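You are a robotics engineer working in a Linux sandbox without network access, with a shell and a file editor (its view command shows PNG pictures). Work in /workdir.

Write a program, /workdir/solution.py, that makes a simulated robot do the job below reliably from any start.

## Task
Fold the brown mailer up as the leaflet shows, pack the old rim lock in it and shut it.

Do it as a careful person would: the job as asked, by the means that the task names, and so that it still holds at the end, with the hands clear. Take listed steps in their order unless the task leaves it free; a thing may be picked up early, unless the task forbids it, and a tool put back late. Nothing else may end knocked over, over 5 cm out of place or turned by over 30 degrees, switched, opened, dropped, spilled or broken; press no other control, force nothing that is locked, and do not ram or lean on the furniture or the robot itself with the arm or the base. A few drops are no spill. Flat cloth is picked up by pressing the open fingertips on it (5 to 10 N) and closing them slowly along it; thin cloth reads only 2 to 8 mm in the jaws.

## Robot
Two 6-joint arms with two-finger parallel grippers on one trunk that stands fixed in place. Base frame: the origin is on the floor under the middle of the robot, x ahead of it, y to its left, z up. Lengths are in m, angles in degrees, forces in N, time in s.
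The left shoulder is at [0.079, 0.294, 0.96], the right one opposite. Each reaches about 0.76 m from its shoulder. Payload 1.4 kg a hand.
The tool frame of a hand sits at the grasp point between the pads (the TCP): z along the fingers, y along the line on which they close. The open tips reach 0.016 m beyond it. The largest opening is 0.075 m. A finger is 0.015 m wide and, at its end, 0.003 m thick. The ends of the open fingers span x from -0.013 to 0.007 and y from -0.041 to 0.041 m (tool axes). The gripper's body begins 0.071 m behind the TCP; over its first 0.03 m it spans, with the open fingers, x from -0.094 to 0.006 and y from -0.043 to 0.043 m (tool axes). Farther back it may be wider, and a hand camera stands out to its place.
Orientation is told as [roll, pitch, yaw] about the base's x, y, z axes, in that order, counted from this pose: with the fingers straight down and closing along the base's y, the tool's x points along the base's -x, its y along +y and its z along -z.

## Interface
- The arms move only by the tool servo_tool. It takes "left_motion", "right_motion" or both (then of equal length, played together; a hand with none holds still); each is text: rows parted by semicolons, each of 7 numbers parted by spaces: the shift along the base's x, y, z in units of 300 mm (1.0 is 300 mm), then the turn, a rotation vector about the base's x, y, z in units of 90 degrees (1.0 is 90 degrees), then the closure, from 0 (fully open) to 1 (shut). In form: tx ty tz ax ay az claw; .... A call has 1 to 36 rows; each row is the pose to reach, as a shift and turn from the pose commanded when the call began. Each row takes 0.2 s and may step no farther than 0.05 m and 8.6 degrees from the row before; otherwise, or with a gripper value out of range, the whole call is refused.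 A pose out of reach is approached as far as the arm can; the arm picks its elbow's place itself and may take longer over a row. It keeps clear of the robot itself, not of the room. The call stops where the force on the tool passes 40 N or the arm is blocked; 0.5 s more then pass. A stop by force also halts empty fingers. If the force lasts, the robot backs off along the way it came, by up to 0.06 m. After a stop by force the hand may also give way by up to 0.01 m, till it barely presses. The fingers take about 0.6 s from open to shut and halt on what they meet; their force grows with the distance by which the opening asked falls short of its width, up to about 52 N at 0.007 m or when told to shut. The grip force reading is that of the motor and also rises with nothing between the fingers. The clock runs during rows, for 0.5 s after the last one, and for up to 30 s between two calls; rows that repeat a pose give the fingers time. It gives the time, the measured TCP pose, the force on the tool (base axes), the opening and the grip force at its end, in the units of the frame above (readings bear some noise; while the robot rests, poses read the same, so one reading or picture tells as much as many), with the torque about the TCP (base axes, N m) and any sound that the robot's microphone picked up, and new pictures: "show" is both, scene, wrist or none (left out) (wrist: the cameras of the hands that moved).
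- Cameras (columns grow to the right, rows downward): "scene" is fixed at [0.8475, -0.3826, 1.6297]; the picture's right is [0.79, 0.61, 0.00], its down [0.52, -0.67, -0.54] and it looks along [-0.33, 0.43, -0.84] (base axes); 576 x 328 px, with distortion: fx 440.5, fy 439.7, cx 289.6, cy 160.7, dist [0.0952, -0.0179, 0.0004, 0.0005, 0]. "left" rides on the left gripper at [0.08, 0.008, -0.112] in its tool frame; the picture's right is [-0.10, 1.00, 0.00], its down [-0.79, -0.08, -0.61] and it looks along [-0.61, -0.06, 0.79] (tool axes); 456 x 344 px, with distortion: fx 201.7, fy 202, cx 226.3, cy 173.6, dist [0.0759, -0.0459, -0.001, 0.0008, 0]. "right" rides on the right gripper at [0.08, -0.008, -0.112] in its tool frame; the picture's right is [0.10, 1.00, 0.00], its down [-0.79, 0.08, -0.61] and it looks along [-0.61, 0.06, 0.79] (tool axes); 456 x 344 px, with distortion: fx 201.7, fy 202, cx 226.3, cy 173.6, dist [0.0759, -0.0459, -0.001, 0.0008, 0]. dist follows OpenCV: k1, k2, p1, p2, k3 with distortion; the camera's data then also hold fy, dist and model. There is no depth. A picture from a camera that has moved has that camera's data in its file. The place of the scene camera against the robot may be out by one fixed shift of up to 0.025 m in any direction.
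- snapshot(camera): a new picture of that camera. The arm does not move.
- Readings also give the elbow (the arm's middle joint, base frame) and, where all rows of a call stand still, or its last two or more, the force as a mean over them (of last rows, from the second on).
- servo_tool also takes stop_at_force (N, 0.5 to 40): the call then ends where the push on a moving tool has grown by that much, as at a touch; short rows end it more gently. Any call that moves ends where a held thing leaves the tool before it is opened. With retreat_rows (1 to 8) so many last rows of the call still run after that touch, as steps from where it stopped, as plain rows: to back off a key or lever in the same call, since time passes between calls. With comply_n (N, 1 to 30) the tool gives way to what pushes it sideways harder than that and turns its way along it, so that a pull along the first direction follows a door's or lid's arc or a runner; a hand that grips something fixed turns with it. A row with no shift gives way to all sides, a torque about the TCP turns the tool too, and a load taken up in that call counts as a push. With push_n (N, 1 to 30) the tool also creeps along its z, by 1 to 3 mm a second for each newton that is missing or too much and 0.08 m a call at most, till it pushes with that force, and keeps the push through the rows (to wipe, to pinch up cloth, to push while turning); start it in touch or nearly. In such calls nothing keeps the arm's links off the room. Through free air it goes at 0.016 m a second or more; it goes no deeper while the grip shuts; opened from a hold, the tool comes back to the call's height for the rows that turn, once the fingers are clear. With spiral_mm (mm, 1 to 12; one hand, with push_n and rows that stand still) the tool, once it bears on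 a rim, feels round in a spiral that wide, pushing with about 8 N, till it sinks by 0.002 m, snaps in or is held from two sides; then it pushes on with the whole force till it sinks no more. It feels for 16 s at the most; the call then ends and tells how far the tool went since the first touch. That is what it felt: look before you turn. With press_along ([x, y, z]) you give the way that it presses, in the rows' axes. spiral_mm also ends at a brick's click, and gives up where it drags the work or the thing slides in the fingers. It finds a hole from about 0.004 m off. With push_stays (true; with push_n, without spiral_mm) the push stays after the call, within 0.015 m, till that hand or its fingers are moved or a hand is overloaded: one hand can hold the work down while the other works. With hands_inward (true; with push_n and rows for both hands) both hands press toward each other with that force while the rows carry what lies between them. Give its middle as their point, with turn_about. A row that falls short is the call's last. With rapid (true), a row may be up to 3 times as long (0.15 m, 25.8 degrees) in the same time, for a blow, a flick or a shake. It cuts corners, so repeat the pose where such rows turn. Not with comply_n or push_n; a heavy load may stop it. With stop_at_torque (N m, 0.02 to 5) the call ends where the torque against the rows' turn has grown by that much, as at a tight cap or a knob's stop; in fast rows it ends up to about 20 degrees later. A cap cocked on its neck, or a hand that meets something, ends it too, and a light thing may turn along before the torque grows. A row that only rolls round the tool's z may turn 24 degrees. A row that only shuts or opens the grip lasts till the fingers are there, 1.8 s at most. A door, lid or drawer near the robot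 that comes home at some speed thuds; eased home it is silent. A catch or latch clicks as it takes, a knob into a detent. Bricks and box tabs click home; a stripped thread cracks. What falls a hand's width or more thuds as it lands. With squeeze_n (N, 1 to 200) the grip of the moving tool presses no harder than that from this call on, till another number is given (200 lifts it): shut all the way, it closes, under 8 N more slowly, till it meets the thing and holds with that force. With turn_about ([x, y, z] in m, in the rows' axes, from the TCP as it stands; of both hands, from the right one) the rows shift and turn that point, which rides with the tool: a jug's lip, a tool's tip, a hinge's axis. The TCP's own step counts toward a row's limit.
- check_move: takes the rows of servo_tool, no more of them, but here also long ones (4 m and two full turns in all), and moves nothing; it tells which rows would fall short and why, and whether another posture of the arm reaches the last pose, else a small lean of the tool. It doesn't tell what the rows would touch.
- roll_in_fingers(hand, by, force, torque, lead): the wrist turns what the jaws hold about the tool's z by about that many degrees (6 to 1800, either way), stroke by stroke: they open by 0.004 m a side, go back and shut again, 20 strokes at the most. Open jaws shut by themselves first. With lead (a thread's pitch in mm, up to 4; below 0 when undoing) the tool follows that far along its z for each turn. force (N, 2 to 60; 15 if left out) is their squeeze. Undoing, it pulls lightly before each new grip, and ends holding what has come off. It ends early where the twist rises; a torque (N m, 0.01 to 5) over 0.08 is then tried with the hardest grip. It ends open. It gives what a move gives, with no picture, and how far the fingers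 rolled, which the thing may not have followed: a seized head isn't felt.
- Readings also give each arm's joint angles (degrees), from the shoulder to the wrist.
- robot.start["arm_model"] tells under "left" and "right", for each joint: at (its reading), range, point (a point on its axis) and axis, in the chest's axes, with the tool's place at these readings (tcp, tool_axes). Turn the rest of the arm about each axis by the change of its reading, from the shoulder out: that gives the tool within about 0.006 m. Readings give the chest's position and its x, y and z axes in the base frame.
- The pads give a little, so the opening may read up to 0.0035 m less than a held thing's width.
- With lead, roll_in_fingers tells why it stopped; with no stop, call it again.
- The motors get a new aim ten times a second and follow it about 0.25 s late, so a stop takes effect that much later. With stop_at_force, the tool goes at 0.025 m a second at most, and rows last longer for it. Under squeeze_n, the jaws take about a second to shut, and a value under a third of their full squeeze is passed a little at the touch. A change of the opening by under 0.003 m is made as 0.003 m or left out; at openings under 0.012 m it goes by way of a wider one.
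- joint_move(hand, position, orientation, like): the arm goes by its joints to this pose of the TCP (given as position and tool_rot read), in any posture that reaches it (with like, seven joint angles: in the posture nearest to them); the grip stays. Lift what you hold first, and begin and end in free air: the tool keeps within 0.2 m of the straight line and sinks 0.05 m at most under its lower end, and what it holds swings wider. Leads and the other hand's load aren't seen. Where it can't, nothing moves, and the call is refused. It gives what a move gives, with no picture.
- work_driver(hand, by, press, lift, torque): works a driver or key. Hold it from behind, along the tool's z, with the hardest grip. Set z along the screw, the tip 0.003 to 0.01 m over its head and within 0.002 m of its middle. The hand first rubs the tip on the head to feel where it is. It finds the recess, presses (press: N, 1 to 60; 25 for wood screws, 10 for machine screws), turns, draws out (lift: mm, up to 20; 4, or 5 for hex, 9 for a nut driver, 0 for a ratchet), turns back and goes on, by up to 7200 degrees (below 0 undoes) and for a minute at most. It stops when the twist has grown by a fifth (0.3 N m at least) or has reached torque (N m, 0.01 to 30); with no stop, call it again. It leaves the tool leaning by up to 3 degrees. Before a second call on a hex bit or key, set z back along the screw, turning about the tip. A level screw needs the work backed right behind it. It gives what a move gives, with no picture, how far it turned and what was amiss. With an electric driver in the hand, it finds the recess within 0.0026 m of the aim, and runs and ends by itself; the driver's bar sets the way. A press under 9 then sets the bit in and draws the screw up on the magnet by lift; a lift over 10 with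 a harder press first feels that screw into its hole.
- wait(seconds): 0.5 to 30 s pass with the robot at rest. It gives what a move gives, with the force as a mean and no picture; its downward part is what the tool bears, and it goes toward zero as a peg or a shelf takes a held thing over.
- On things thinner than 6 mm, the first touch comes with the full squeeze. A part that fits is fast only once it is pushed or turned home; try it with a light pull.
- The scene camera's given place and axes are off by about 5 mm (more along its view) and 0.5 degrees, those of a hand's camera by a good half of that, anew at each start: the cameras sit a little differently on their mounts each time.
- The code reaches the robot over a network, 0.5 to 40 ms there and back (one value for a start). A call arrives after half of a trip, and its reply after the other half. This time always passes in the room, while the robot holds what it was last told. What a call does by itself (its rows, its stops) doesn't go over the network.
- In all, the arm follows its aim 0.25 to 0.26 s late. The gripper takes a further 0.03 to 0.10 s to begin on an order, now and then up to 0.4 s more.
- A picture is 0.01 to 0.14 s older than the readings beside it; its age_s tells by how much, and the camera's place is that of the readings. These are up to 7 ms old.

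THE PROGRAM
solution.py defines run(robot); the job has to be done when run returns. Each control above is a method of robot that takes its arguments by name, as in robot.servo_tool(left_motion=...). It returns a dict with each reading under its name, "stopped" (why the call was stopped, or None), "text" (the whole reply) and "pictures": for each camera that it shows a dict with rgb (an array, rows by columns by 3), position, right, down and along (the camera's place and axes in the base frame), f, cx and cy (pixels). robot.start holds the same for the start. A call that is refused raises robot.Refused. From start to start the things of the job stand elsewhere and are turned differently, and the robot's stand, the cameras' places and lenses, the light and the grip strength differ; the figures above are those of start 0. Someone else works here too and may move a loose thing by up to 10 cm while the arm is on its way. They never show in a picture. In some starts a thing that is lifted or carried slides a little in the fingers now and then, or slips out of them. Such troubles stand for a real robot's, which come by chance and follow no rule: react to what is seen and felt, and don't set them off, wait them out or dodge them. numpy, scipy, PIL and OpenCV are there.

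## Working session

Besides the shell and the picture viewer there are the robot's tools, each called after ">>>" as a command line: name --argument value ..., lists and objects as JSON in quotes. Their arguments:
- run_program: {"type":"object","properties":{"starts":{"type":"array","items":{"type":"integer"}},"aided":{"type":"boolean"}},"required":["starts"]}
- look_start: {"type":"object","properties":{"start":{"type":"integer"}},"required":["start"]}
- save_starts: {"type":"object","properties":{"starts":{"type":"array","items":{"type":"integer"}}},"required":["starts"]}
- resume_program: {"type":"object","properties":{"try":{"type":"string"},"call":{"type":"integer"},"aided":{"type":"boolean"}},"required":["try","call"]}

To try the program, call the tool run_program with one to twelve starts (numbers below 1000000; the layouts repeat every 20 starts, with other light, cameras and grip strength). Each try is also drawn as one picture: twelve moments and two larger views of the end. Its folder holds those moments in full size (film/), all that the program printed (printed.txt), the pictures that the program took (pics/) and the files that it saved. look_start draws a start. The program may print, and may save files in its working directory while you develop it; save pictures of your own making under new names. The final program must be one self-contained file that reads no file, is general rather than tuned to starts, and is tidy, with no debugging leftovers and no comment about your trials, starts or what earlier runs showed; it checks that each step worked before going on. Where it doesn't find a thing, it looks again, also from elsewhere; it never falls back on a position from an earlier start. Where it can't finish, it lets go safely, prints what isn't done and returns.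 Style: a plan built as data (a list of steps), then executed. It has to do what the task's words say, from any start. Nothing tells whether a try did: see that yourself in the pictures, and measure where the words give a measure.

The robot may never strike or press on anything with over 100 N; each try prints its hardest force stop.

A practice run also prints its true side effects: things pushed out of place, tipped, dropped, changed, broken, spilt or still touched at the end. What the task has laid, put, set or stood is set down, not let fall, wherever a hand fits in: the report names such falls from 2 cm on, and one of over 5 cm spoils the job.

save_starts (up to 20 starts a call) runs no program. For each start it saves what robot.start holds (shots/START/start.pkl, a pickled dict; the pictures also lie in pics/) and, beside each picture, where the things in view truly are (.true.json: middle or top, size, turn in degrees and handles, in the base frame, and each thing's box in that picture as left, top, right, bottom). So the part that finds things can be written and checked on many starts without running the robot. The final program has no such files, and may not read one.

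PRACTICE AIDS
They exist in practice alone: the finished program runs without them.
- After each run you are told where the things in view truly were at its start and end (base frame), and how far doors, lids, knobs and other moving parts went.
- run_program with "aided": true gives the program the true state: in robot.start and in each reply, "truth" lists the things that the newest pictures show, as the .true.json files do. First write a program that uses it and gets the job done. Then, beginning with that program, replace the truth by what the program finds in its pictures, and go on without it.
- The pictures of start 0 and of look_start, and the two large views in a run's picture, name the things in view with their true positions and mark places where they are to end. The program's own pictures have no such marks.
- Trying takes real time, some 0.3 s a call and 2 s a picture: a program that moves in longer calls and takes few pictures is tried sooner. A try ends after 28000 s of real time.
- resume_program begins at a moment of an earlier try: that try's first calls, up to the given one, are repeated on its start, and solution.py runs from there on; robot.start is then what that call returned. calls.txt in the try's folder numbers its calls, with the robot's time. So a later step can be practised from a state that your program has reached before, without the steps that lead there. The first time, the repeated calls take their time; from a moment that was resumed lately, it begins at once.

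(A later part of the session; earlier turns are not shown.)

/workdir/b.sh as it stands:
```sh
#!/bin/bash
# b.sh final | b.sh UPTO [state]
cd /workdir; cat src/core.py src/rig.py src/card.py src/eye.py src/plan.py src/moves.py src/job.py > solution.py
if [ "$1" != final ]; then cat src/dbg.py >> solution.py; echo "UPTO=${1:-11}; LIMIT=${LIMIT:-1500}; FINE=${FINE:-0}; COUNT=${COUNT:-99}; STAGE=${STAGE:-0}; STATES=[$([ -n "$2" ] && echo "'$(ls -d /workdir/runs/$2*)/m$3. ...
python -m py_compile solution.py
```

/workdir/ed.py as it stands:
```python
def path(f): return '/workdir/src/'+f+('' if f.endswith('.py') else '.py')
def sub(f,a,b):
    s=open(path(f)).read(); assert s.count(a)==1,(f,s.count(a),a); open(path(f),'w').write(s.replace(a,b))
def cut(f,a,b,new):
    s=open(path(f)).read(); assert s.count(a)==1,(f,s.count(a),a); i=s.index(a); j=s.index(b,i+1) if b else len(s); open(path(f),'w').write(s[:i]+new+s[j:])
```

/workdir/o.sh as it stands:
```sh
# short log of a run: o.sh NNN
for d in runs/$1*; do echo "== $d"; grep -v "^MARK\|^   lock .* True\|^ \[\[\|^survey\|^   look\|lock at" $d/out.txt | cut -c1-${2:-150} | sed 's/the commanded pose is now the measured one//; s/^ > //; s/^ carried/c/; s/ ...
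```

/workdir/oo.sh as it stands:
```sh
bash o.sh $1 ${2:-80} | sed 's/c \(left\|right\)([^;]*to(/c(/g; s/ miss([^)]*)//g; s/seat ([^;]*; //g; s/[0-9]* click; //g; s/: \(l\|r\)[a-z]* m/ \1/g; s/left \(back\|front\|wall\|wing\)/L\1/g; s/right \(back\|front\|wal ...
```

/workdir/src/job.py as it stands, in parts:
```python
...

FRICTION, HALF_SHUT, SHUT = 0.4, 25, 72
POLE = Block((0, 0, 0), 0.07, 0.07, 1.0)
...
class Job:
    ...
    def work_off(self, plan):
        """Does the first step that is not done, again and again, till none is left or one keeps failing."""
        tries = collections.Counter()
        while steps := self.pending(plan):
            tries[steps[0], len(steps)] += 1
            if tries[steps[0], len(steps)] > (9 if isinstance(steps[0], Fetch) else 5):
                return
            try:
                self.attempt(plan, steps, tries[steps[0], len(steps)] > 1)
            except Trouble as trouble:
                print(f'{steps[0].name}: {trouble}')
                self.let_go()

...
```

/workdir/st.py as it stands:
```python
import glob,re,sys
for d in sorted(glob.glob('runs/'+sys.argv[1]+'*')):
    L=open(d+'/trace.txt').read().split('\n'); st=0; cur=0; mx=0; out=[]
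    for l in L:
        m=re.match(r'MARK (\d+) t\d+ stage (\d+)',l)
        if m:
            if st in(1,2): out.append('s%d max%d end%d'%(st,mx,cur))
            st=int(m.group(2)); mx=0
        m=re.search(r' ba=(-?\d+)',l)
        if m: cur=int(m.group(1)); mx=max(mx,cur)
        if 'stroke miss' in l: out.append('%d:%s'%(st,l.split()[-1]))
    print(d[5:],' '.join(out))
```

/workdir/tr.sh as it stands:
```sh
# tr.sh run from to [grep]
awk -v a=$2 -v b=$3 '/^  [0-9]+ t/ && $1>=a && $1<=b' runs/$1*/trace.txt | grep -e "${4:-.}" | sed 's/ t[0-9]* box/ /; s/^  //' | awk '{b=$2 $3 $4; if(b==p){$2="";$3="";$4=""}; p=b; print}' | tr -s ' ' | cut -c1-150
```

>>> run_program --starts '[439,422,423,425,427,430,432,433]' --aided true

```text
start 439: the program ran to its end; ended at 983 s after 617 calls; force stops 0; side effects: none; picture: runs/110_start439/film.png
truly, at the start (base frame, m): brown mailer middle [0.311, 0.024, 0.741], turned -44.0 degrees; old rim lock middle [0.607, -0.176, 0.75], turned 1.0 degrees; brown mailer inside top [0.314, 0.027, 0.743], turned -44.0 degrees; brown mailer left back ear middle [0.284, 0.149, 0.741], turned to 0.0 degrees (shut 90.0, open 0.0); brown mailer back wall middle [0.362, 0.078, 0.741], turned to -0.0 degrees (shut 90.0, open 0.0); brown mailer left lid wing middle [0.344, 0.195, 0.741], turned to 0.0 degrees (shut 90.0, open 0.0); brown mailer left outer wall middle [0.23, 0.102, 0.741], turned to -0.0 degrees (shut 90.0, open 0.0); brown mailer lid middle [0.411, 0.13, 0.741], turned to -0.0 degrees (shut 90.0, open 0.0); brown mailer left wall top middle [0.21, 0.12, 0.741], turned to -0.0 degrees (shut 90.0, open 0.0); brown mailer left inner wall middle [0.191, 0.139, 0.741], turned to 0.0 degrees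 (shut 90.0, open 0.0); brown mailer left front ear middle [0.185, 0.045, 0.741], turned to -0.0 degrees (shut 90.0, open 0.0); brown mailer front wall middle [0.261, -0.029, 0.741], turned to 0.0 degrees (shut 90.0, open 0.0); brown mailer tuck flap middle [0.459, 0.179, 0.741], turned to -0.0 degrees (shut 90.0, open 0.0); brown mailer right back ear middle [0.438, 0.003, 0.741], turned to 0.0 degrees (shut 90.0, open 0.0); brown mailer right lid wing middle [0.48, 0.066, 0.741], turned to 0.0 degrees (shut 90.0, open 0.0); brown mailer right outer wall middle [0.393, -0.053, 0.741], turned to -0.0 degrees (shut 90.0, open 0.0)
truly, at the end (base frame, m): brown mailer inside top [0.356, 0.199, 0.743], turned -7.0 degrees; brown mailer lid middle [0.355, 0.195, 0.787], turned to 91.5 degrees (shut 90.0, open 0.0); brown mailer back wall middle [0.361, 0.243, 0.766], turned to 91.3 degrees (shut 90.0, open 0.0); brown mailer left wall top middle [0.271, 0.205, 0.789], turned to 90.0 degrees (shut 90.0, open 0.0); brown mailer right wall top middle [0.44, 0.184, 0.789], turned to 89.0 degrees (shut 90.0, open 0.0); brown mailer left inner wall middle [0.275, 0.205, 0.766], turned to 89.2 degrees (shut 90.0, open 0.0); brown mailer left outer wall middle [0.267, 0.206, 0.766], turned to 89.4 degrees (shut 90.0, open 0.0); brown mailer right inner wall middle [0.436, 0.185, 0.766], turned to 90.1 degrees (shut 90.0, open 0.0); brown mailer front wall middle [0.349, 0.145, 0.765], turned to 89.2 degrees (shut 90.0, open 0.0); brown mailer right outer wall middle [0.443, 0.184, 0.766], turned to 89.4 degrees (shut 90.0, open 0.0); mailer leaflet middle [0.602, 0.315, 0.873], turned -59.0 degrees
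truly, parts that move: brown mailer left back ear turns from 90 (shut) to 0 (open) degrees: 0 at the start, -76.2 to 151.3 on the way, 89.4 at the end; brown mailer back wall turns from 90 (shut) to 0 (open) degrees: -0 at the start, -0 to 159.9 on the way, 91.3 at the end; brown mailer left lid wing turns from 90 (shut) to 0 (open) degrees: 0 at the start, -0.2 to 163.3 on the way, 97.1 at the end; brown mailer left outer wall turns from 90 (shut) to 0 (open) degrees: -0 at the start, -0 to 90.3 on the way, 89.4 at the end; brown mailer lid turns from 90 (shut) to 0 (open) degrees: -0 at the start, -41.6 to 91.5 on the way, 91.5 at the end; brown mailer left wall top turns from 90 (shut) to 0 (open) degrees: -0 at the start, -0 to 91.6 on the way, 90 at the end; brown mailer left inner wall turns from 90 (shut) to 0 (open) degrees: 0 at the start, 0 to 111.5 on the way, 89.2 at the end; brown mailer left front ear turns from 90 (shut) to 0 (open) degrees: -0 at the start, -0 to 156.5 on the way, 89.4 at the end

start 422: the program ran to its end; ended at 1089 s after 710 calls; force stops 0; side effects: none; picture: runs/110_start422/film.png
truly, at the start (base frame, m): brown mailer middle [0.259, 0.288, 0.741], turned -19.0 degrees; old rim lock middle [0.532, 0.282, 0.75], turned 160.0 degrees; brown mailer inside top [0.261, 0.291, 0.743], turned -19.0 degrees; brown mailer back wall middle [0.284, 0.357, 0.741], turned to -0.0 degrees (shut 90.0, open 0.0); brown mailer right front ear middle [0.335, 0.184, 0.741], turned to -0.0 degrees (shut 90.0, open 0.0); brown mailer lid middle [0.308, 0.425, 0.741], turned to -0.0 degrees (shut 90.0, open 0.0); brown mailer front wall middle [0.235, 0.219, 0.741], turned to 0.0 degrees (shut 90.0, open 0.0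); brown mailer right back ear middle [0.383, 0.32, 0.741], turned to 0.0 degrees (shut 90.0, open 0.0); brown mailer left back ear middle [0.183, 0.391, 0.741], turned to 0.0 degrees (shut 90.0, open 0.0); brown mailer right lid wing middle [0.397, 0.394, 0.741], turned to 0.0 degrees (shut 90.0, open 0.0); brown mailer right outer wall middle [0.365, 0.25, 0.741], turned to -0.0 degrees (shut 90.0, open 0.0); brown mailer left lid wing middle [0.219, 0.457, 0.741], turned to 0.0 degrees (shut 90.0, open 0.0); brown mailer left outer wall middle [0.153, 0.325, 0.741], turned to -0.0 degrees (shut 90.0, open 0.0); brown mailer right wall top middle [0.391, 0.241, 0.741], turned to 0.0 degrees (shut 90.0, open 0.0); brown mailer tuck flap middle [0.331, 0.489, 0.741], turned to -0.0 degrees (shut 90.0, open 0.0); brown mailer left wall top middle [0.127, 0.334, 0.741], turned to -0.0 degrees (shut 90.0, open 0.0)
truly, at the end (base frame, m): brown mailer inside top [0.381, 0.229, 0.743], turned 157.0 degrees; brown mailer right wall top middle [0.304, 0.267, 0.79], turned to 88.9 degrees (shut 90.0, open 0.0); brown mailer lid middle [0.383, 0.233, 0.787], turned to 91.4 degrees (shut 90.0, open 0.0); brown mailer right lid wing middle [0.312, 0.263, 0.77], turned to 88.6 degrees (shut 90.0, open 0.0); brown mailer right inner wall middle [0.308, 0.265, 0.766], turned to 90.2 degrees (shut 90.0, open 0.0); brown mailer right outer wall middle [0.301, 0.268, 0.766], turned to 89.4 degrees (shut 90.0, open 0.0); brown mailer front wall middle [0.402, 0.279, 0.765], turned to 89.1 degrees (shut 90.0, open 0.0); brown mailer tuck flap middle [0.401, 0.276, 0.764], turned to 88.0 degrees (shut 90.0, open 0.0); brown mailer back wall middle [0.364, 0.188, 0.766], turned to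 91.4 degrees (shut 90.0, open 0.0); brown mailer left wall top middle [0.461, 0.2, 0.79], turned to 87.9 degrees (shut 90.0, open 0.0); brown mailer left inner wall middle [0.458, 0.201, 0.766], turned to 91.3 degrees (shut 90.0, open 0.0); brown mailer left outer wall middle [0.464, 0.198, 0.766], turned to 89.4 degrees (shut 90.0, open 0.0); mailer leaflet middle [0.258, 0.642, 0.873], turned -6.0 degrees
truly, parts that move: brown mailer back wall turns from 90 (shut) to 0 (open) degrees: -0 at the start, -0 to 160.6 on the way, 91.4 at the end; brown mailer right front ear turns from 90 (shut) to 0 (open) degrees: -0 at the start, -2.1 to 156.5 on the way, 89.4 at the end; brown mailer lid turns from 90 (shut) to 0 (open) degrees: -0 at the start, -46.2 to 91.4 on the way, 91.4 at the end; brown mailer front wall turns from 90 (shut) to 0 (open) degrees: 0 at the start, 0 to 134.2 on the way, 89.1 at the end; brown mailer right back ear turns from 90 (shut) to 0 (open) degrees: 0 at the start, -78.2 to 158.4 on the way, 89.4 at the end; brown mailer left back ear turns from 90 (shut) to 0 (open) degrees: 0 at the start, -78.2 to 147.2 on the way, 89.4 at the end; brown mailer right lid wing turns from 90 (shut) to 0 (open) degrees: 0 at the start, -2 to 149.2 on the way, 88.6 at the end; brown mailer right outer wall turns from 90 (shut) to 0 (open) degrees: -0 at the start, -0.1 to 90.5 on the way, 89.4 at the end

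start 423: the program ran to its end; ended at 1214 s after 772 calls; force stops 0; side effects: none; picture: runs/110_start423/film.png
truly, at the start (base frame, m): brown mailer middle [0.392, -0.008, 0.741], turned -16.0 degrees; old rim lock middle [0.588, -0.172, 0.75], turned 35.0 degrees; brown mailer inside top [0.393, -0.004, 0.743], turned -16.0 degrees; brown mailer left back ear middle [0.31, 0.09, 0.741], turned to 0.0 degrees (shut 90.0, open 0.0); brown mailer left lid wing middle [0.341, 0.159, 0.741], turned to 0.0 degrees (shut 90.0, open 0.0); brown mailer left outer wall middle [0.284, 0.023, 0.741], turned to -0.0 degrees (shut 90.0, open 0.0); brown mailer left wall top middle [0.258, 0.03, 0.741], turned to -0.0 degrees (shut 90.0, open 0.0); brown mailer back wall middle [0.412, 0.063, 0.741], turned to -0.0 degrees (shut 90.0, open 0.0); brown mailer left inner wall middle [0.232, 0.037, 0.741], turned to 0.0 degrees (shut 90.0, open 0.0); brown mailer lid middle [0.432, 0.132, 0.741], turned to -0.0 degrees (shut 90.0, open 0.0); brown mailer front wall middle [0.373, -0.078, 0.741], turned to 0.0 degrees (shut 90.0, open 0.0); brown mailer left front ear middle [0.271, -0.048, 0.741], turned to -0.0 degrees (shut 90.0, open 0.0); brown mailer tuck flap middle [0.45, 0.198, 0.741], turned to -0.0 degrees (shut 90.0, open 0.0); brown mailer right front ear middle [0.475, -0.106, 0.741], turned to -0.0 degrees (shut 90.0, open 0.0); brown mailer right lid wing middle [0.522, 0.108, 0.741], turned to 0.0 degrees (shut 90.0, open 0.0); brown mailer right back ear middle [0.514, 0.033, 0.741], turned to 0.0 degrees (shut 90.0, open 0.0)
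truly, at the end (base frame, m): brown mailer middle [0.417, 0.093, 0.741], turned 55.0 degrees; brown mailer inside top [0.413, 0.096, 0.743], turned 55.0 degrees; brown mailer right wall top middle [0.466, 0.163, 0.79], turned to 87.5 degrees (shut 90.0, open 0.0); brown mailer lid middle [0.416, 0.093, 0.787], turned to 91.5 degrees (shut 90.0, open 0.0); brown mailer right lid wing middle [0.461, 0.157, 0.77], turned to 89.2 degrees (shut 90.0, open 0.0); brown mailer right inner wall middle [0.463, 0.16, 0.766], turned to 91.7 degrees (shut 90.0, open 0.0); brown mailer right outer wall middle [0.468, 0.166, 0.766], turned to 89.4 degrees (shut 90.0, open 0.0); brown mailer back wall middle [0.377, 0.121, 0.766], turned to 91.4 degrees (shut 90.0, open 0.0); brown mailer front wall middle [0.458, 0.065, 0.765], turned to 89.2 degrees (shut 90.0, open 0.0); brown mailer tuck flap middle [0.455, 0.067, 0.764], turned to 88.0 degrees (shut 90.0, open 0.0); brown mailer left wall top middle [0.368, 0.023, 0.789], turned to 89.9 degrees (shut 90.0, open 0.0); brown mailer left lid wing middle [0.372, 0.03, 0.77], turned to 88.6 degrees (shut 90.0, open 0.0); brown mailer left inner wall middle [0.37, 0.027, 0.766], turned to 89.2 degrees (shut 90.0, open 0.0); brown mailer left outer wall middle [0.366, 0.021, 0.766], turned to 89.4 degrees (shut 90.0, open 0.0); mailer leaflet middle [0.633, 0.319, 0.873], turned -43.0 degrees
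truly, parts that move: brown mailer left back ear turns from 90 (shut) to 0 (open) degrees: 0 at the start, -77.2 to 161 on the way, 89.4 at the end; brown mailer left lid wing turns from 90 (shut) to 0 (open) degrees: 0 at the start, -1.6 to 149.8 on the way, 88.6 at the end; brown mailer left outer wall turns from 90 (shut) to 0 (open) degrees: -0 at the start, -2 to 90 on the way, 89.4 at the end; brown mailer left wall top turns from 90 (shut) to 0 (open) degrees: -0 at the start, -3.6 to 98.2 on the way, 89.9 at the end; brown mailer back wall turns from 90 (shut) to 0 (open) degrees: -0 at the start, -0 to 160.2 on the way, 91.4 at the end; brown mailer left inner wall turns from 90 (shut) to 0 (open) degrees: 0 at the start, -1.2 to 109.8 on the way, 89.2 at the end; brown mailer lid turns from 90 (shut) to 0 (open) degrees: -0 at the start, -43.3 to 91.5 on the way, 91.5 at the end; brown mailer front wall turns from 90 (shut) to 0 (open) degrees: 0 at the start, 0 to 118.7 on the way, 89.2 at the end

start 425: the program ran to its end; ended at 955 s after 604 calls; force stops 0; side effects: none; picture: runs/110_start425/film.png
truly, at the start (base frame, m): brown mailer middle [0.281, 0.072, 0.741], turned -9.0 degrees; old rim lock middle [0.527, -0.156, 0.75], turned -155.0 degrees; brown mailer inside top [0.281, 0.076, 0.743], turned -9.0 degrees; brown mailer back wall middle [0.292, 0.145, 0.741], turned to -0.0 degrees (shut 90.0, open 0.0); brown mailer lid middle [0.303, 0.216, 0.741], turned to -0.0 degrees (shut 90.0, open 0.0); brown mailer right back ear middle [0.397, 0.127, 0.741], turned to 0.0 degrees (shut 90.0, open 0.0); brown mailer right lid wing middle [0.396, 0.203, 0.741], turned to 0.0 degrees (shut 90.0, open 0.0);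 brown mailer right outer wall middle [0.392, 0.055, 0.741], turned to -0.0 degrees (shut 90.0, open 0.0); brown mailer left back ear middle [0.187, 0.159, 0.741], turned to 0.0 degrees (shut 90.0, open 0.0); brown mailer left lid wing middle [0.21, 0.231, 0.741], turned to 0.0 degrees (shut 90.0, open 0.0); brown mailer front wall middle [0.27, 0.0, 0.741], turned to 0.0 degrees (shut 90.0, open 0.0); brown mailer right wall top middle [0.419, 0.051, 0.741], turned to 0.0 degrees (shut 90.0, open 0.0); brown mailer left outer wall middle [0.17, 0.089, 0.741], turned to -0.0 degrees (shut 90.0, open 0.0); brown mailer tuck flap middle [0.313, 0.283, 0.741], turned to -0.0 degrees (shut 90.0, open 0.0); brown mailer right front ear middle [0.375, -0.015, 0.741], turned to -0.0 degrees (shut 90.0, open 0.0); brown mailer right inner wall middle [0.445, 0.047, 0.741], turned to 0.0 degrees (shut 90.0, open 0.0)
truly, at the end (base frame, m): brown mailer middle [0.343, 0.051, 0.741], turned -113.0 degrees; brown mailer inside top [0.346, 0.05, 0.743], turned -113.0 degrees; brown mailer lid middle [0.343, 0.051, 0.787], turned to 91.5 degrees (shut 90.0, open 0.0); brown mailer left wall top middle [0.376, 0.13, 0.789], turned to 93.5 degrees (shut 90.0, open 0.0); brown mailer right wall top middle [0.31, -0.027, 0.789], turned to 89.9 degrees (shut 90.0, open 0.0); brown mailer front wall middle [0.297, 0.07, 0.765], turned to 89.2 degrees (shut 90.0, open 0.0); brown mailer tuck flap middle [0.299, 0.069, 0.764], turned to 87.9 degrees (shut 90.0, open 0.0); brown mailer left inner wall middle [0.374, 0.126, 0.766], turned to 85.7 degrees (shut 90.0, open 0.0); brown mailer back wall middle [0.388, 0.032, 0.766], turned to 91.3 degrees (shut 90.0, open 0.0); brown mailer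 right lid wing middle [0.313, -0.02, 0.77], turned to 88.6 degrees (shut 90.0, open 0.0); brown mailer left outer wall middle [0.377, 0.133, 0.766], turned to 89.4 degrees (shut 90.0, open 0.0); brown mailer right inner wall middle [0.311, -0.024, 0.766], turned to 89.2 degrees (shut 90.0, open 0.0); brown mailer right outer wall middle [0.308, -0.03, 0.766], turned to 89.4 degrees (shut 90.0, open 0.0); mailer leaflet middle [0.611, 0.327, 0.873], turned -45.0 degrees
truly, parts that move: brown mailer back wall turns from 90 (shut) to 0 (open) degrees: -0 at the start, -0 to 160.7 on the way, 91.3 at the end; brown mailer lid turns from 90 (shut) to 0 (open) degrees: -0 at the start, -43.7 to 91.5 on the way, 91.5 at the end; brown mailer right back ear turns from 90 (shut) to 0 (open) degrees: 0 at the start, -78.7 to 146.9 on the way, 89.4 at the end; brown mailer right lid wing turns from 90 (shut) to 0 (open) degrees: 0 at the start, -1.1 to 143.4 on the way, 88.6 at the end; brown mailer right outer wall turns from 90 (shut) to 0 (open) degrees: -0 at the start, -0 to 90 on the way, 89.4 at the end; brown mailer left back ear turns from 90 (shut) to 0 (open) degrees: 0 at the start, -78.7 to 163.8 on the way, 89.4 at the end; brown mailer left lid wing turns from 90 (shut) to 0 (open) degrees: 0 at the start, -0.4 to 154.1 on the way, 90.9 at the end; brown mailer front wall turns from 90 (shut) to 0 (open) degrees: 0 at the start, 0 to 117.6 on the way, 89.2 at the end

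start 427: the program ran to its end; ended at 1206 s after 776 calls; force stops 0; side effects: none; picture: runs/110_start427/film.png
truly, at the start (base frame, m): brown mailer middle [0.365, 0.064, 0.741], turned -69.0 degrees; old rim lock middle [0.539, -0.121, 0.75], turned -48.0 degrees; brown mailer inside top [0.369, 0.066, 0.743], turned -69.0 degrees; brown mailer left outer wall middle [0.324, 0.169, 0.741], turned to -0.0 degrees (shut 90.0, open 0.0); brown mailer left front ear middle [0.259, 0.137, 0.741], turned to -0.0 degrees (shut 90.0, open 0.0); brown mailer left wall top middle [0.314, 0.195, 0.741], turned to -0.0 degrees (shut 90.0, open 0.0); brown mailer left inner wall middle [0.305, 0.219, 0.741], turned to 0.0 degrees (shut 90.0, open 0.0); brown mailer left back ear middle [0.394, 0.189, 0.741], turned to 0.0 degrees (shut 90.0, open 0.0); brown mailer front wall middle [0.297, 0.038, 0.741], turned to 0.0 degrees (shut 90.0, open 0.0); brown mailer back wall middle [0.434, 0.091, 0.741], turned to -0.0 degrees (shut 90.0, open 0.0); brown mailer left lid wing middle [0.467, 0.205, 0.741], turned to 0.0 degrees (shut 90.0, open 0.0); brown mailer lid middle [0.501, 0.117, 0.741], turned to -0.0 degrees (shut 90.0, open 0.0); brown mailer right front ear middle [0.336, -0.061, 0.741], turned to -0.0 degrees (shut 90.0, open 0.0); brown mailer right outer wall middle [0.406, -0.041, 0.741], turned to -0.0 degrees (shut 90.0, open 0.0); brown mailer right back ear middle [0.471, -0.008, 0.741], turned to 0.0 degrees (shut 90.0, open 0.0); mailer leaflet middle [0.474, 0.394, 0.873], turned -31.0 degrees
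truly, at the end (base frame, m): brown mailer middle [0.365, 0.062, 0.741], turned 66.0 degrees; brown mailer inside top [0.361, 0.064, 0.743], turned 66.0 degrees; brown mailer right wall top middle [0.399, 0.14, 0.789], turned to 94.0 degrees (shut 90.0, open 0.0); brown mailer lid middle [0.364, 0.062, 0.787], turned to 91.5 degrees (shut 90.0, open 0.0); brown mailer right lid wing middle [0.396, 0.133, 0.77], turned to 89.3 degrees (shut 90.0, open 0.0); brown mailer right inner wall middle [0.398, 0.136, 0.766], turned to 85.2 degrees (shut 90.0, open 0.0); brown mailer right outer wall middle [0.4, 0.143, 0.766], turned to 89.4 degrees (shut 90.0, open 0.0); brown mailer back wall middle [0.32, 0.082, 0.766], turned to 91.3 degrees (shut 90.0, open 0.0); brown mailer tuck flap middle [0.408, 0.043, 0.764], turned to 87.9 degrees (shut 90.0, open 0.0); brown mailer front wall middle [0.41, 0.042, 0.765], turned to 89.2 degrees (shut 90.0, open 0.0); brown mailer left wall top middle [0.33, -0.016, 0.789], turned to 89.5 degrees (shut 90.0, open 0.0); brown mailer left inner wall middle [0.332, -0.013, 0.766], turned to 89.6 degrees (shut 90.0, open 0.0); brown mailer left outer wall middle [0.329, -0.019, 0.766], turned to 89.4 degrees (shut 90.0, open 0.0); mailer leaflet middle [0.474, 0.394, 0.873], turned -31.0 degrees
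truly, parts that move: brown mailer left outer wall turns from 90 (shut) to 0 (open) degrees: -0 at the start, -0 to 90.1 on the way, 89.4 at the end; brown mailer left front ear turns from 90 (shut) to 0 (open) degrees: -0 at the start, -0 to 159.7 on the way, 89.4 at the end; brown mailer left wall top turns from 90 (shut) to 0 (open) degrees: -0 at the start, -1.1 to 98.6 on the way, 89.5 at the end; brown mailer left inner wall turns from 90 (shut) to 0 (open) degrees: 0 at the start, -1.1 to 111.8 on the way, 89.6 at the end; brown mailer left back ear turns from 90 (shut) to 0 (open) degrees: 0 at the start, -78.9 to 157.9 on the way, 89.4 at the end; brown mailer front wall turns from 90 (shut) to 0 (open) degrees: 0 at the start, 0 to 119.4 on the way, 89.2 at the end; brown mailer back wall turns from 90 (shut) to 0 (open) degrees: -0 at the start, -0 to 161 on the way, 91.3 at the end; brown mailer left lid wing turns from 90 (shut) to 0 (open) degrees: 0 at the start, -0.2 to 162.7 on the way, 96.9 at the end

start 430: the program ran to its end; ended at 1212 s after 769 calls; force stops 0; side effects: none; picture: runs/110_start430/film.png
truly, at the start (base frame, m): brown mailer middle [0.361, 0.056, 0.741], turned -31.0 degrees; old rim lock middle [0.535, -0.128, 0.75], turned 63.0 degrees; brown mailer inside top [0.363, 0.059, 0.743], turned -31.0 degrees; brown mailer left back ear middle [0.307, 0.172, 0.741], turned to 0.0 degrees (shut 90.0, open 0.0); brown mailer left lid wing middle [0.355, 0.23, 0.741], turned to 0.0 degrees (shut 90.0, open 0.0); brown mailer back wall middle [0.399, 0.119, 0.741], turned to -0.0 degrees (shut 90.0, open 0.0); brown mailer lid middle [0.436, 0.181, 0.741], turned to -0.0 degrees (shut 90.0, open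 0.0); brown mailer left outer wall middle [0.265, 0.113, 0.741], turned to -0.0 degrees (shut 90.0, open 0.0); brown mailer left wall top middle [0.241, 0.127, 0.741], turned to -0.0 degrees (shut 90.0, open 0.0); brown mailer tuck flap middle [0.471, 0.239, 0.741], turned to -0.0 degrees (shut 90.0, open 0.0); brown mailer left inner wall middle [0.218, 0.141, 0.741], turned to 0.0 degrees (shut 90.0, open 0.0); brown mailer right lid wing middle [0.517, 0.134, 0.741], turned to 0.0 degrees (shut 90.0, open 0.0); brown mailer right back ear middle [0.489, 0.064, 0.741], turned to 0.0 degrees (shut 90.0, open 0.0); brown mailer left front ear middle [0.233, 0.048, 0.741], turned to -0.0 degrees (shut 90.0, open 0.0); mailer leaflet middle [0.513, 0.375, 0.873], turned -41.0 degrees; brown mailer front wall middle [0.324, -0.007, 0.741], turned to 0.0 degrees (shut 90.0, open 0.0)
truly, at the end (base frame, m): brown mailer inside top [0.476, -0.119, 0.743], turned 29.0 degrees; brown mailer lid middle [0.478, -0.122, 0.787], turned to 91.4 degrees (shut 90.0, open 0.0); brown mailer left wall top middle [0.403, -0.164, 0.789], turned to 91.6 degrees (shut 90.0, open 0.0); brown mailer back wall middle [0.454, -0.08, 0.766], turned to 91.5 degrees (shut 90.0, open 0.0); brown mailer left lid wing middle [0.41, -0.16, 0.77], turned to 88.6 degrees (shut 90.0, open 0.0); brown mailer left inner wall middle [0.406, -0.162, 0.766], turned to 87.6 degrees (shut 90.0, open 0.0); brown mailer left outer wall middle [0.4, -0.165, 0.766], turned to 89.4 degrees (shut 90.0, open 0.0); brown mailer right wall top middle [0.552, -0.081, 0.789], turned to 93.3 degrees (shut 90.0, open 0.0); brown mailer tuck flap middle [0.501, -0.164, 0.764], turned to 88.1 degrees (shut 90.0, open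 0.0); brown mailer front wall middle [0.502, -0.166, 0.765], turned to 89.1 degrees (shut 90.0, open 0.0); brown mailer right inner wall middle [0.549, -0.083, 0.766], turned to 85.8 degrees (shut 90.0, open 0.0); brown mailer right outer wall middle [0.555, -0.08, 0.766], turned to 89.4 degrees (shut 90.0, open 0.0); mailer leaflet middle [0.513, 0.375, 0.873], turned -41.0 degrees
truly, parts that move: brown mailer left back ear turns from 90 (shut) to 0 (open) degrees: 0 at the start, -76.9 to 151.2 on the way, 89.4 at the end; brown mailer left lid wing turns from 90 (shut) to 0 (open) degrees: 0 at the start, 0 to 146.9 on the way, 88.6 at the end; brown mailer back wall turns from 90 (shut) to 0 (open) degrees: -0 at the start, -0 to 160.1 on the way, 91.5 at the end; brown mailer lid turns from 90 (shut) to 0 (open) degrees: -0 at the start, -41.4 to 91.4 on the way, 91.4 at the end; brown mailer left outer wall turns from 90 (shut) to 0 (open) degrees: -0 at the start, -0 to 90.4 on the way, 89.4 at the end; brown mailer left wall top turns from 90 (shut) to 0 (open) degrees: -0 at the start, -0 to 95.5 on the way, 91.6 at the end; brown mailer tuck flap turns from 90 (shut) to 0 (open) degrees: -0 at the start, -0 to 116.9 on the way, 88.1 at the end; brown mailer left inner wall turns from 90 (shut) to 0 (open) degrees: 0 at the start, 0 to 111.8 on the way, 87.6 at the end
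break the back crease: the lock may be in the way

start 432: the program ran to its end; ended at 1436 s after 926 calls; force stops 0; side effects: none; picture: runs/110_start432/film.png
truly, at the start (base frame, m): brown mailer middle [0.264, 0.129, 0.741], turned -11.0 degrees; old rim lock middle [0.513, -0.032, 0.75], turned -102.0 degrees; brown mailer inside top [0.264, 0.133, 0.743], turned -11.0 degrees; brown mailer lid middle [0.29, 0.272, 0.741], turned to -0.0 degrees (shut 90.0, open 0.0); brown mailer back wall middle [0.277, 0.202, 0.741], turned to -0.0 degrees (shut 90.0, open 0.0); brown mailer right lid wing middle [0.383, 0.256, 0.741], turned to 0.0 degrees (shut 90.0, open 0.0); brown mailer tuck flap middle [0.303, 0.339, 0.741], turned to -0.0 degrees (shut 90.0, open 0.0); brown mailer right back ear middle [0.381, 0.181, 0.741], turned to 0.0 degrees (shut 90.0, open 0.0); brown mailer left lid wing middle [0.198, 0.291, 0.741], turned to 0.0 degrees (shut 90.0, open 0.0); brown mailer left back ear middle [0.173, 0.22, 0.741], turned to 0.0 degrees (shut 90.0, open 0.0); brown mailer right outer wall middle [0.374, 0.109, 0.741], turned to -0.0 degrees (shut 90.0, open 0.0); mailer leaflet middle [0.506, 0.391, 0.873], turned -33.0 degrees; brown mailer right wall top middle [0.401, 0.104, 0.741], turned to 0.0 degrees (shut 90.0, open 0.0); brown mailer left outer wall middle [0.153, 0.15, 0.741], turned to -0.0 degrees (shut 90.0, open 0.0); brown mailer right inner wall middle [0.427, 0.099, 0.741], turned to 0.0 degrees (shut 90.0, open 0.0); brown mailer front wall middle [0.25, 0.057, 0.741], turned to 0.0 degrees (shut 90.0, open 0.0)
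truly, at the end (base frame, m): brown mailer inside top [0.381, -0.053, 0.743], turned 107.0 degrees; brown mailer right wall top middle [0.36, 0.03, 0.789], turned to 93.8 degrees (shut 90.0, open 0.0); brown mailer lid middle [0.385, -0.052, 0.787], turned to 91.4 degrees (shut 90.0, open 0.0); brown mailer right lid wing middle [0.362, 0.022, 0.77], turned to 88.6 degrees (shut 90.0, open 0.0); brown mailer right inner wall middle [0.361, 0.026, 0.766], turned to 85.4 degrees (shut 90.0, open 0.0); brown mailer right outer wall middle [0.359, 0.033, 0.766], turned to 89.4 degrees (shut 90.0, open 0.0); brown mailer front wall middle [0.433, -0.037, 0.765], turned to 89.1 degrees (shut 90.0, open 0.0); brown mailer tuck flap middle [0.43, -0.037, 0.764], turned to 88.1 degrees (shut 90.0, open 0.0); brown mailer back wall middle [0.339, -0.066, 0.766], turned to 91.4 degrees (shut 90.0, open 0.0); brown mailer left wall top middle [0.411, -0.133, 0.789], turned to 91.1 degrees (shut 90.0, open 0.0); brown mailer left lid wing middle [0.408, -0.125, 0.77], turned to 89.7 degrees (shut 90.0, open 0.0); brown mailer left inner wall middle [0.409, -0.129, 0.766], turned to 88.0 degrees (shut 90.0, open 0.0); brown mailer left outer wall middle [0.411, -0.136, 0.766], turned to 89.4 degrees (shut 90.0, open 0.0); mailer leaflet middle [0.506, 0.391, 0.873], turned -33.0 degrees
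truly, parts that move: brown mailer lid turns from 90 (shut) to 0 (open) degrees: -0 at the start, -42.7 to 91.4 on the way, 91.4 at the end; brown mailer back wall turns from 90 (shut) to 0 (open) degrees: -0 at the start, -0 to 159.7 on the way, 91.4 at the end; brown mailer right lid wing turns from 90 (shut) to 0 (open) degrees: 0 at the start, -1.5 to 138.7 on the way, 88.6 at the end; brown mailer tuck flap turns from 90 (shut) to 0 (open) degrees: -0 at the start, -0 to 116.9 on the way, 88.1 at the end; brown mailer right back ear turns from 90 (shut) to 0 (open) degrees: 0 at the start, -75.4 to 152.5 on the way, 89.4 at the end; brown mailer left lid wing turns from 90 (shut) to 0 (open) degrees: 0 at the start, -0.1 to 152.3 on the way, 89.7 at the end; brown mailer left back ear turns from 90 (shut) to 0 (open) degrees: 0 at the start, -75.4 to 159.8 on the way, 89.4 at the end; brown mailer right outer wall turns from 90 (shut) to 0 (open) degrees: -0 at the start, -0 to 90.4 on the way, 89.4 at the end
break the back crease: the lock may be in the way

start 433: the program ran to its end; ended at 1529 s after 938 calls; force stops 0; side effects: none; picture: runs/110_start433/film.png
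truly, at the start (base frame, m): brown mailer middle [0.495, 0.178, 0.741], turned -104.0 degrees; old rim lock middle [0.537, -0.188, 0.75], turned -57.0 degrees; brown mailer inside top [0.499, 0.177, 0.743], turned -104.0 degrees; brown mailer left front ear middle [0.451, 0.298, 0.741], turned to -0.0 degrees (shut 90.0, open 0.0); brown mailer left inner wall middle [0.535, 0.34, 0.741], turned to 0.0 degrees (shut 90.0, open 0.0); brown mailer left wall top middle [0.529, 0.314, 0.741], turned to -0.0 degrees (shut 90.0, open 0.0); brown mailer front wall middle [0.424, 0.196, 0.741], turned to 0.0 degrees (shut 90.0, open 0.0); brown mailer left outer wall middle [0.522, 0.287, 0.741], turned to -0.0 degrees (shut 90.0, open 0.0)
truly, at the end (base frame, m): brown mailer middle [0.447, 0.127, 0.741], turned 52.0 degrees; brown mailer inside top [0.443, 0.13, 0.743], turned 52.0 degrees; brown mailer right wall top middle [0.499, 0.194, 0.789], turned to 89.8 degrees (shut 90.0, open 0.0); brown mailer right lid wing middle [0.494, 0.188, 0.77], turned to 89.9 degrees (shut 90.0, open 0.0); brown mailer lid middle [0.446, 0.127, 0.787], turned to 91.5 degrees (shut 90.0, open 0.0); brown mailer right inner wall middle [0.497, 0.191, 0.766], turned to 89.3 degrees (shut 90.0, open 0.0); brown mailer right outer wall middle [0.502, 0.197, 0.766], turned to 89.4 degrees (shut 90.0, open 0.0); brown mailer back wall middle [0.408, 0.157, 0.766], turned to 91.3 degrees (shut 90.0, open 0.0); brown mailer left wall top middle [0.394, 0.06, 0.79], turned to 86.9 degrees (shut 90.0, open 0.0); brown mailer tuck flap middle [0.483, 0.098, 0.764], turned to 88.0 degrees (shut 90.0, open 0.0); brown mailer front wall middle [0.486, 0.096, 0.765], turned to 89.2 degrees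 (shut 90.0, open 0.0); brown mailer left outer wall middle [0.392, 0.058, 0.766], turned to 89.4 degrees (shut 90.0, open 0.0); brown mailer left inner wall middle [0.396, 0.063, 0.767], turned to 92.2 degrees (shut 90.0, open 0.0); mailer leaflet middle [0.826, 0.284, 0.873], turned -75.0 degrees
truly, parts that move: brown mailer left front ear turns from 90 (shut) to 0 (open) degrees: -0 at the start, -3.3 to 156 on the way, 89.4 at the end; brown mailer left inner wall turns from 90 (shut) to 0 (open) degrees: 0 at the start, 0 to 111.5 on the way, 92.2 at the end; brown mailer left wall top turns from 90 (shut) to 0 (open) degrees: -0 at the start, -0 to 91.7 on the way, 86.9 at the end; brown mailer front wall turns from 90 (shut) to 0 (open) degrees: 0 at the start, 0 to 101.2 on the way, 89.2 at the end; brown mailer left outer wall turns from 90 (shut) to 0 (open) degrees: -0 at the start, -0 to 90.2 on the way, 89.4 at the end; brown mailer left back ear turns from 90 (shut) to 0 (open) degrees: 0 at the start, -59.5 to 147.1 on the way, 89.4 at the end; brown mailer back wall turns from 90 (shut) to 0 (open) degrees: -0 at the start, -0 to 154.7 on the way, 91.3 at the end; brown mailer left lid wing turns from 90 (shut) to 0 (open) degrees: 0 at the start, -0.6 to 149.9 on the way, 88.6 at the end
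find the mailer, the lock and the leaflet: the mailer is not in sight
raise the front wall: stopped in row 1 (right hand): the arm was blocked (hand on something outside); the commanded pose is now the measured one
raise the front wall: stopped in row 1 (right hand): the arm was blocked (hand on something outside); the commanded pose is now the measured one
raise the front wall: a pose was out of reach
```

```bash
cd /workdir; bash oo.sh 110 | cut -c1-1300; grep -n "front wall" -B2 -A6 runs/110_start433/out.txt | cut -c1-130 | head -50
```

```text
== runs/110_start422
c(311 198 -14); crease r10 0/3; front wall r9 0/3; front wall r9 2/3; c(338 193 -13); back wall l21 6/2; c(387 236 -87); Rback r24 5/18; Lback l22 5/5; Rfront r15 7/18; c(363 186 -100); Lfront l25 7/5; Lwall l11 4/5; c(400 239 -83); Rwall r12 0/10; c(385 236 97); pack l25 2/2; Lwing r25 0/3; Rwing l11 0/7; c(386 236 157); tuck flap l25 5/0; shut l25 4/None; press home l25 0/None; END t1089 real2005 [] ; 
== runs/110_start423
c(362 -42 -30); c(335 -73 -17); crease r17 23/3; front wall r15 23/3; back wall l21 6/2; c(442 -3 -91); Lback l25 5/4; Rback r23 5/0; Lback l18 5/4; Rback r11 5/0; c(441 21 -92); Lfront l25 6/19; Rfront r20 6/9; Lwall l25 4/13; Rwall r21 4/10; pack r24 5/4; c(470 91 86); Lwing r25 0/3; Rwing l25 0/1; c(414 88 55); tuck flap r25 1/0; shut r25 1/None; press home l25 0/None; END t1214 real2244 [] ; 
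== runs/110_start425
c(306 -52 -9); crease r22 23/3; front wall r18 23/3; back wall l20 20/2; c(328 17 127); Lback r25 0/4; Lfront r25 3/4; c(410 99 276); Rback r25 5/0; Rfront r25 6/17; Rwall r15 1/10; Lwall l11 4/13; pack r25 1/0; Rwing r25 3/1; c(348 48 246); Lwing l24 3/9; tuck flap r16 5/0; shut r16 7/None; press home l25 0/None; END t955 real1930 [] ; 
== runs/110_start427
c(314 -12 -54); c(320 -97 -37); crease r21 3/3; front wall r25 3/3; back wall l13 12/26; back wall l11 6/26; c(309 45 125); Lback r25 0/4; Lfront r21 3/4; c(313 2 49); Rback l25 0/0; Rfront l25 3/0; c(400 -14 -99); Lwall l19 4/13; c(370 -62 -83); Rwall r22 1/10; c(309 89 -113); pack r25 1/0; Lwing l24 5/4; c(357 63 67); Rwing l25 0/6; tuck flap r25 3/0; shut r25 1/None; press home l25 0/None; END t1206 real2202 [] lw97; 
== runs/110_start430
c(340 52 -16); c(328 11 -3); c(327 31 -30); c(332 19 -12); TROUBLE 141 may be in the way; c(329 -7 -29); c(358 -138 -30); crease r19 2/3; front wall r25 33/21; back wall l14 18/2; c(435 -110 -87); Rfront r25 0/9; Lback l25 5/4; Rback r25 5/0; Lfront l25 6/5; Rwall r25 0/10; Lwall l25 4/8; pack r25 9/8; c(474 -111 89); Rwing l25 0/0; Lwing r25 0/4; c(477 -116 29); tuck flap r25 1/0; shut r25 1/None; press home r25 8/None; END t1212 real2253 [] ; 
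== runs/110_start432
c(287 108 -21); c(288 101 -39); c(294 -16 -40); TROUBLE 110 may be in the way; c(347 -56 -11); c(351 -44 -33); c(385 -125 -35); crease r21 23/21; front wall r19 23/21; front wall r16 23/21; back wall l13 18/24; c(441 -98 -90); Lback l25 5/4; Rback r25 5/0; Rfront r22 6/17; Lfront l12 6/12; Lfront l9 6/12; c(434 -118 -103); Lfront l25 1/4; Lwall l12 0/5; c(411 -89 -73); Rwall r25 0/10; pack l25 8/9; Rwing r25 3/1; c(395 -59 106); Lwing r25 0/3; tuck flap l25 7/0; shut l25 7/None; press home l25 0/None; END t1436 real2521 [] ; 
== runs/110_start433
TROUBLE 3 the mailer is not in sight; 7 right : row 5 (row 5: joint 4 at its end (1 is at the shoulder);  short by ; 8 right : row 1 (row 1: joint 4 at its end (1 is at the shoulder);  short by ; 10 right : row 1 (row 1: joint 4 at its end (1 is at the shoulder);  short by; c(474 180 -89); c(485 172 -72); c(390 184 -71); crease r9 36/22; c(393 194 -55); c(395 216 -50); c(396 228 -50); c(397 242 -51); front wall r7 26/3; 238 stopped in row 1 (right hand): the arm was blocked (hand on something ou; TROUBLE 238 stopped in row 1 (right hand): the arm was blocked (hand on somethin; c(393 234 -53); c(393 235 -67); front wall r16 39/21; 317 stopped in row 1 (right hand): the arm was blocked (hand on something ou; TROUBLE 317 stopped in row 1 (right hand): the arm was blocked (hand on somethin; front wall r13 36/9; 360 right : row 2 (row 2: the arm would meet the other arm;  short by 0.007 m; 361 right : row 1 (row 1: the arm would meet the other arm;  short by 0.01 m ; 362 right : row 1 (row 1: the arm would meet the other arm;  short by 0.013 m; 363 right : row 1 (row 1: the arm would meet the other arm;  short by 0.016 m; 364 right : row 1 (row 1: the arm would meet the other arm;  short by 0.018 m; 365 right : row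 1 (row 1: the arm would meet the other arm;  short by 0.017 m; 366 rig
== runs/110_start439
c(355 -93 -44); c(333 -95 -37); crease r13 3/3; front wall r11 3/3; back wall l16 18/26; c(458 -121 -94); Lfront l25 0/12; Lback l25 5/4; Rfront r20 7/17; Rback r20 5/17; Rwall r25 1/10; Lwall l20 0/13; c(335 170 -107); pack r25 5/4; Lwing l21 5/4; Rwing r13 5/0; c(355 193 -15); tuck flap l25 0/0; shut l25 0/None; press home l25 8/None; END t983 real1830 [] lw97; 
110_start422 1:8 s1 max34 end14 2:17
110_start423 s1 max36 end10 s2 max12 end12 4:20 4:17
110_start425 1:8 s1 max33 end9
110_start427 s1 max36 end15
110_start430 s1 max43 end19
110_start432 s1 max45 end13 s2 max15 end15
110_start433 s1 max46 end17 s2 max9 end8 s2 max6 end6 s2 max147 end86 3:9
110_start439 s1 max45 end20
25-   lock 210 True cov0.68 (-3 1 0)
26- carried left(0 0 3) 1 to(397 242 -51) miss(0 3 0)
27: > raise the front wall: right m7 opt 26/3
28-    238 stopped in row 1 (right hand): the arm was blocked (hand on something outside); the comman
29-TROUBLE 238 stopped in row 1 (right hand): the arm was blocked (hand on something outside); the commanded pose is now the measu
30-MARK 249 t472 stage 2
31-   look 252 err(1 0 0) cov1.00 fr 0/8
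32-   lock 255 True cov0.67 (-3 0 0)
33-   look 260 err(2 1 0) cov1.00 fr 0/8
--
38-   look 303 err(1 0 0) cov1.00 fr 0/8
39- carried left(0 160 3)+right(120 0 3) 1 to(393 235 -67) miss(-3 -5 -2)
40: > raise the front wall: right m16 opt 39/21
41-   look 307 err(2 0 0) cov1.00 fr 0/8
42-   look 313 err(3 0 0) cov1.00 fr 0/8
43-    317 stopped in row 1 (right hand): the arm was blocked (hand on something outside); the comman
44-TROUBLE 317 stopped in row 1 (right hand): the arm was blocked (hand on something outside); the commanded pose is now the measu
45-MARK 328 t604 stage 2
46-   look 331 err(1 1 0) cov1.00 fr 0/12
47: > raise the front wall: right m13 opt 36/9
48-   look 336 err(2 0 0) cov1.00 fr 0/12
49-   look 342 err(1 -1 0) cov1.00 fr 0/12
50-    360 right : row 2 (row 2: the arm would meet the other arm; short by 0.007 m and 1.0 degrees) (17 36 0 110 26 82 -51) (68 6
51-    361 right : row 1 (row 1: the arm would meet the other arm; short by 0.01 m and 1.0 degrees) (17 36 0 110 26 82 -51) (68 60
52-    362 right : row 1 (row 1: the arm would meet the other arm; short by 0.013 m and 1.0 degrees) (17 36 0 110 26 82 -51) (68 6
53-    363 right : row 1 (row 1: the arm would meet the other arm; short by 0.016 m and 1.0 degrees) (17 36 0 110 26 82 -51) (68 6
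```

```bash
cd /workdir && sed -n 53,75p runs/110_start433/out.txt | cut -c1-110 | grep -v "would meet"; bash tr.sh 110_start433 232 240; bash tr.sh 110_start433 313 319; bash tr.sh 110_start433 342 364; ls runs/110_start433/looks | sed -n 28,50p | tr '\n' ' '
```

```text
TROUBLE 366 a pose was out of reach
MARK 376 t661 stage 2
   lock 382 True cov0.68 (-2 0 1)
 carried left(25 -54 15) 13 to(473 182 48) miss(-5 4 0)
 > raise the back wall: left m25 opt 8/37
MARK 458 t791 stage 3
 > raise the back wall: left m18 opt 2/43
MARK 513 t875 stage 4
 > fold the left back ear in: right m18 opt 5/9
MARK 555 t943 stage 4
 > fold the left front ear in: right m14 opt 1/9
MARK 581 t994 stage 4
   lock 584 True cov0.68 (-4 2 -1)
 carried left(25 -54 15) 13 to(430 112 -85) miss(5 -2 1)
 > fold the right front ear in: right m25 opt 0/9
MARK 625 t1076 stage 4
 > fold the right back ear in: right m25 opt 5/0
MARK 670 t1137 stage 5
 > roll the right side wall over: right m25 opt 0/10
235 (397 245 -51) |r(-41 -114 -19) e(-1 -2 -1) w0 
236 (397 245 -52) |r(-35 -85 -3) e(3 -10 -17) w0 |l(32 15 0) e(0 0 -3) w0 fr=14
237 |r(-35 -84 1) e(3 -8 -13) w0 fr=18
238 (398 247 -52) |r(-35 -92 -1) e(2 -14 -15) w0 fr=8 tilt=2
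314 (390 230 -69) |r(-38 -112 -19) e(0 -1 -1) w0 
315 |r(-36 -85 1) e(2 -10 -12) w0 |l(-28 16 0) e(0 0 -3) w0 fr=25
316 |r(-36 -83 6) e(2 -8 -8) w0 fr=30
317 (392 230 -69) |r(-33 -92 0) e(5 -15 -14) w0 fr=12 tilt=2
343 (393 231 -70) |r(-39 -116 -18) e(-1 -3 0) w0 
344 |r(-37 -81 5) e(1 -5 -9) w0 |l(30 13 0) e(-1 -3 -3) w0 fr=32
345 |r(-38 -80 9) e(1 -4 -5) w0 fr=34
346 |r(-38 -78 11) e(1 -2 -3) w0 fr=37
347 |r(-38 -77 13) e(0 -1 -1) w0 fr=39
348 |r(-38 -66 29) e(1 9 -1) w0 |l(30 12 0) e(-2 -4 -3) w0 fr=59
349 |r(-38 -65 31) e(1 10 2) w0 fr=61
350 |r(-37 -67 33) e(1 8 4) w0
351 |r(-38 -69 34) e(1 7 4) w0
352 |r(-38 -70 34) e(0 6 4) w0
353 |r(-36 -66 35) e(2 -2 -1) w0 |l(30 11 0) e(-2 -5 -3) w0 fr=64
354 |r(-36 -66 36) e(2 -2 -1) w0
355 |r(-36 -59 38) e(3 -8 -1) w0 |l(30 11 0) e(-2 -5 -3) w0 fr=74
356 |r(-36 -58 35) e(2 -6 -3) w0
357 |r(-37 -55 35) e(2 -4 -3) w0 fr=79
358 |r(-37 -54 36) e(2 -2 -3) w0 fr=81
359 |r(-37 -53 36) e(2 -2 -3) w0
360 |r(-37 -44 35) e(2 -5 -1) w0 |l(30 12 0) e(-2 -4 -3) w0 fr=101
361 |r(-37 -44 35) e(2 -5 -1) w0
362 |r(-37 -44 35) e(2 -5 -1) w0
363 |r(-37 -44 35) e(2 -5 -1) w0
364 |r(-37 -44 35) e(2 -5 -1) w0
0189L.jpg 0193.jpg 0207.jpg 0210L.jpg 0214.jpg 0224.jpg 0228.jpg 0234.jpg 0252.jpg 0255L.jpg 0260.jpg 0270.jpg 0273L.jpg 0277.jpg 0283.jpg 0303.jpg 0307.jpg 0313.jpg 0331.jpg 0336.jpg 0342.jpg 0379.jpg 0382L.jpg 
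```

```bash
cd /workdir && cat > a_.py <<'E'
from ed import *
sub('job',"> (9 if isinstance(steps[0], Fetch) else 5):","> TRIES:")
sub('job',"FRICTION, HALF_SHUT, SHUT = 0.4, 25, 72","FRICTION, HALF_SHUT, SHUT, TRIES = 0.4, 25, 72, 9")
E
python a_.py && FINE=0 LIMIT=2600 ./b.sh 12
```

```text
(no output)
```

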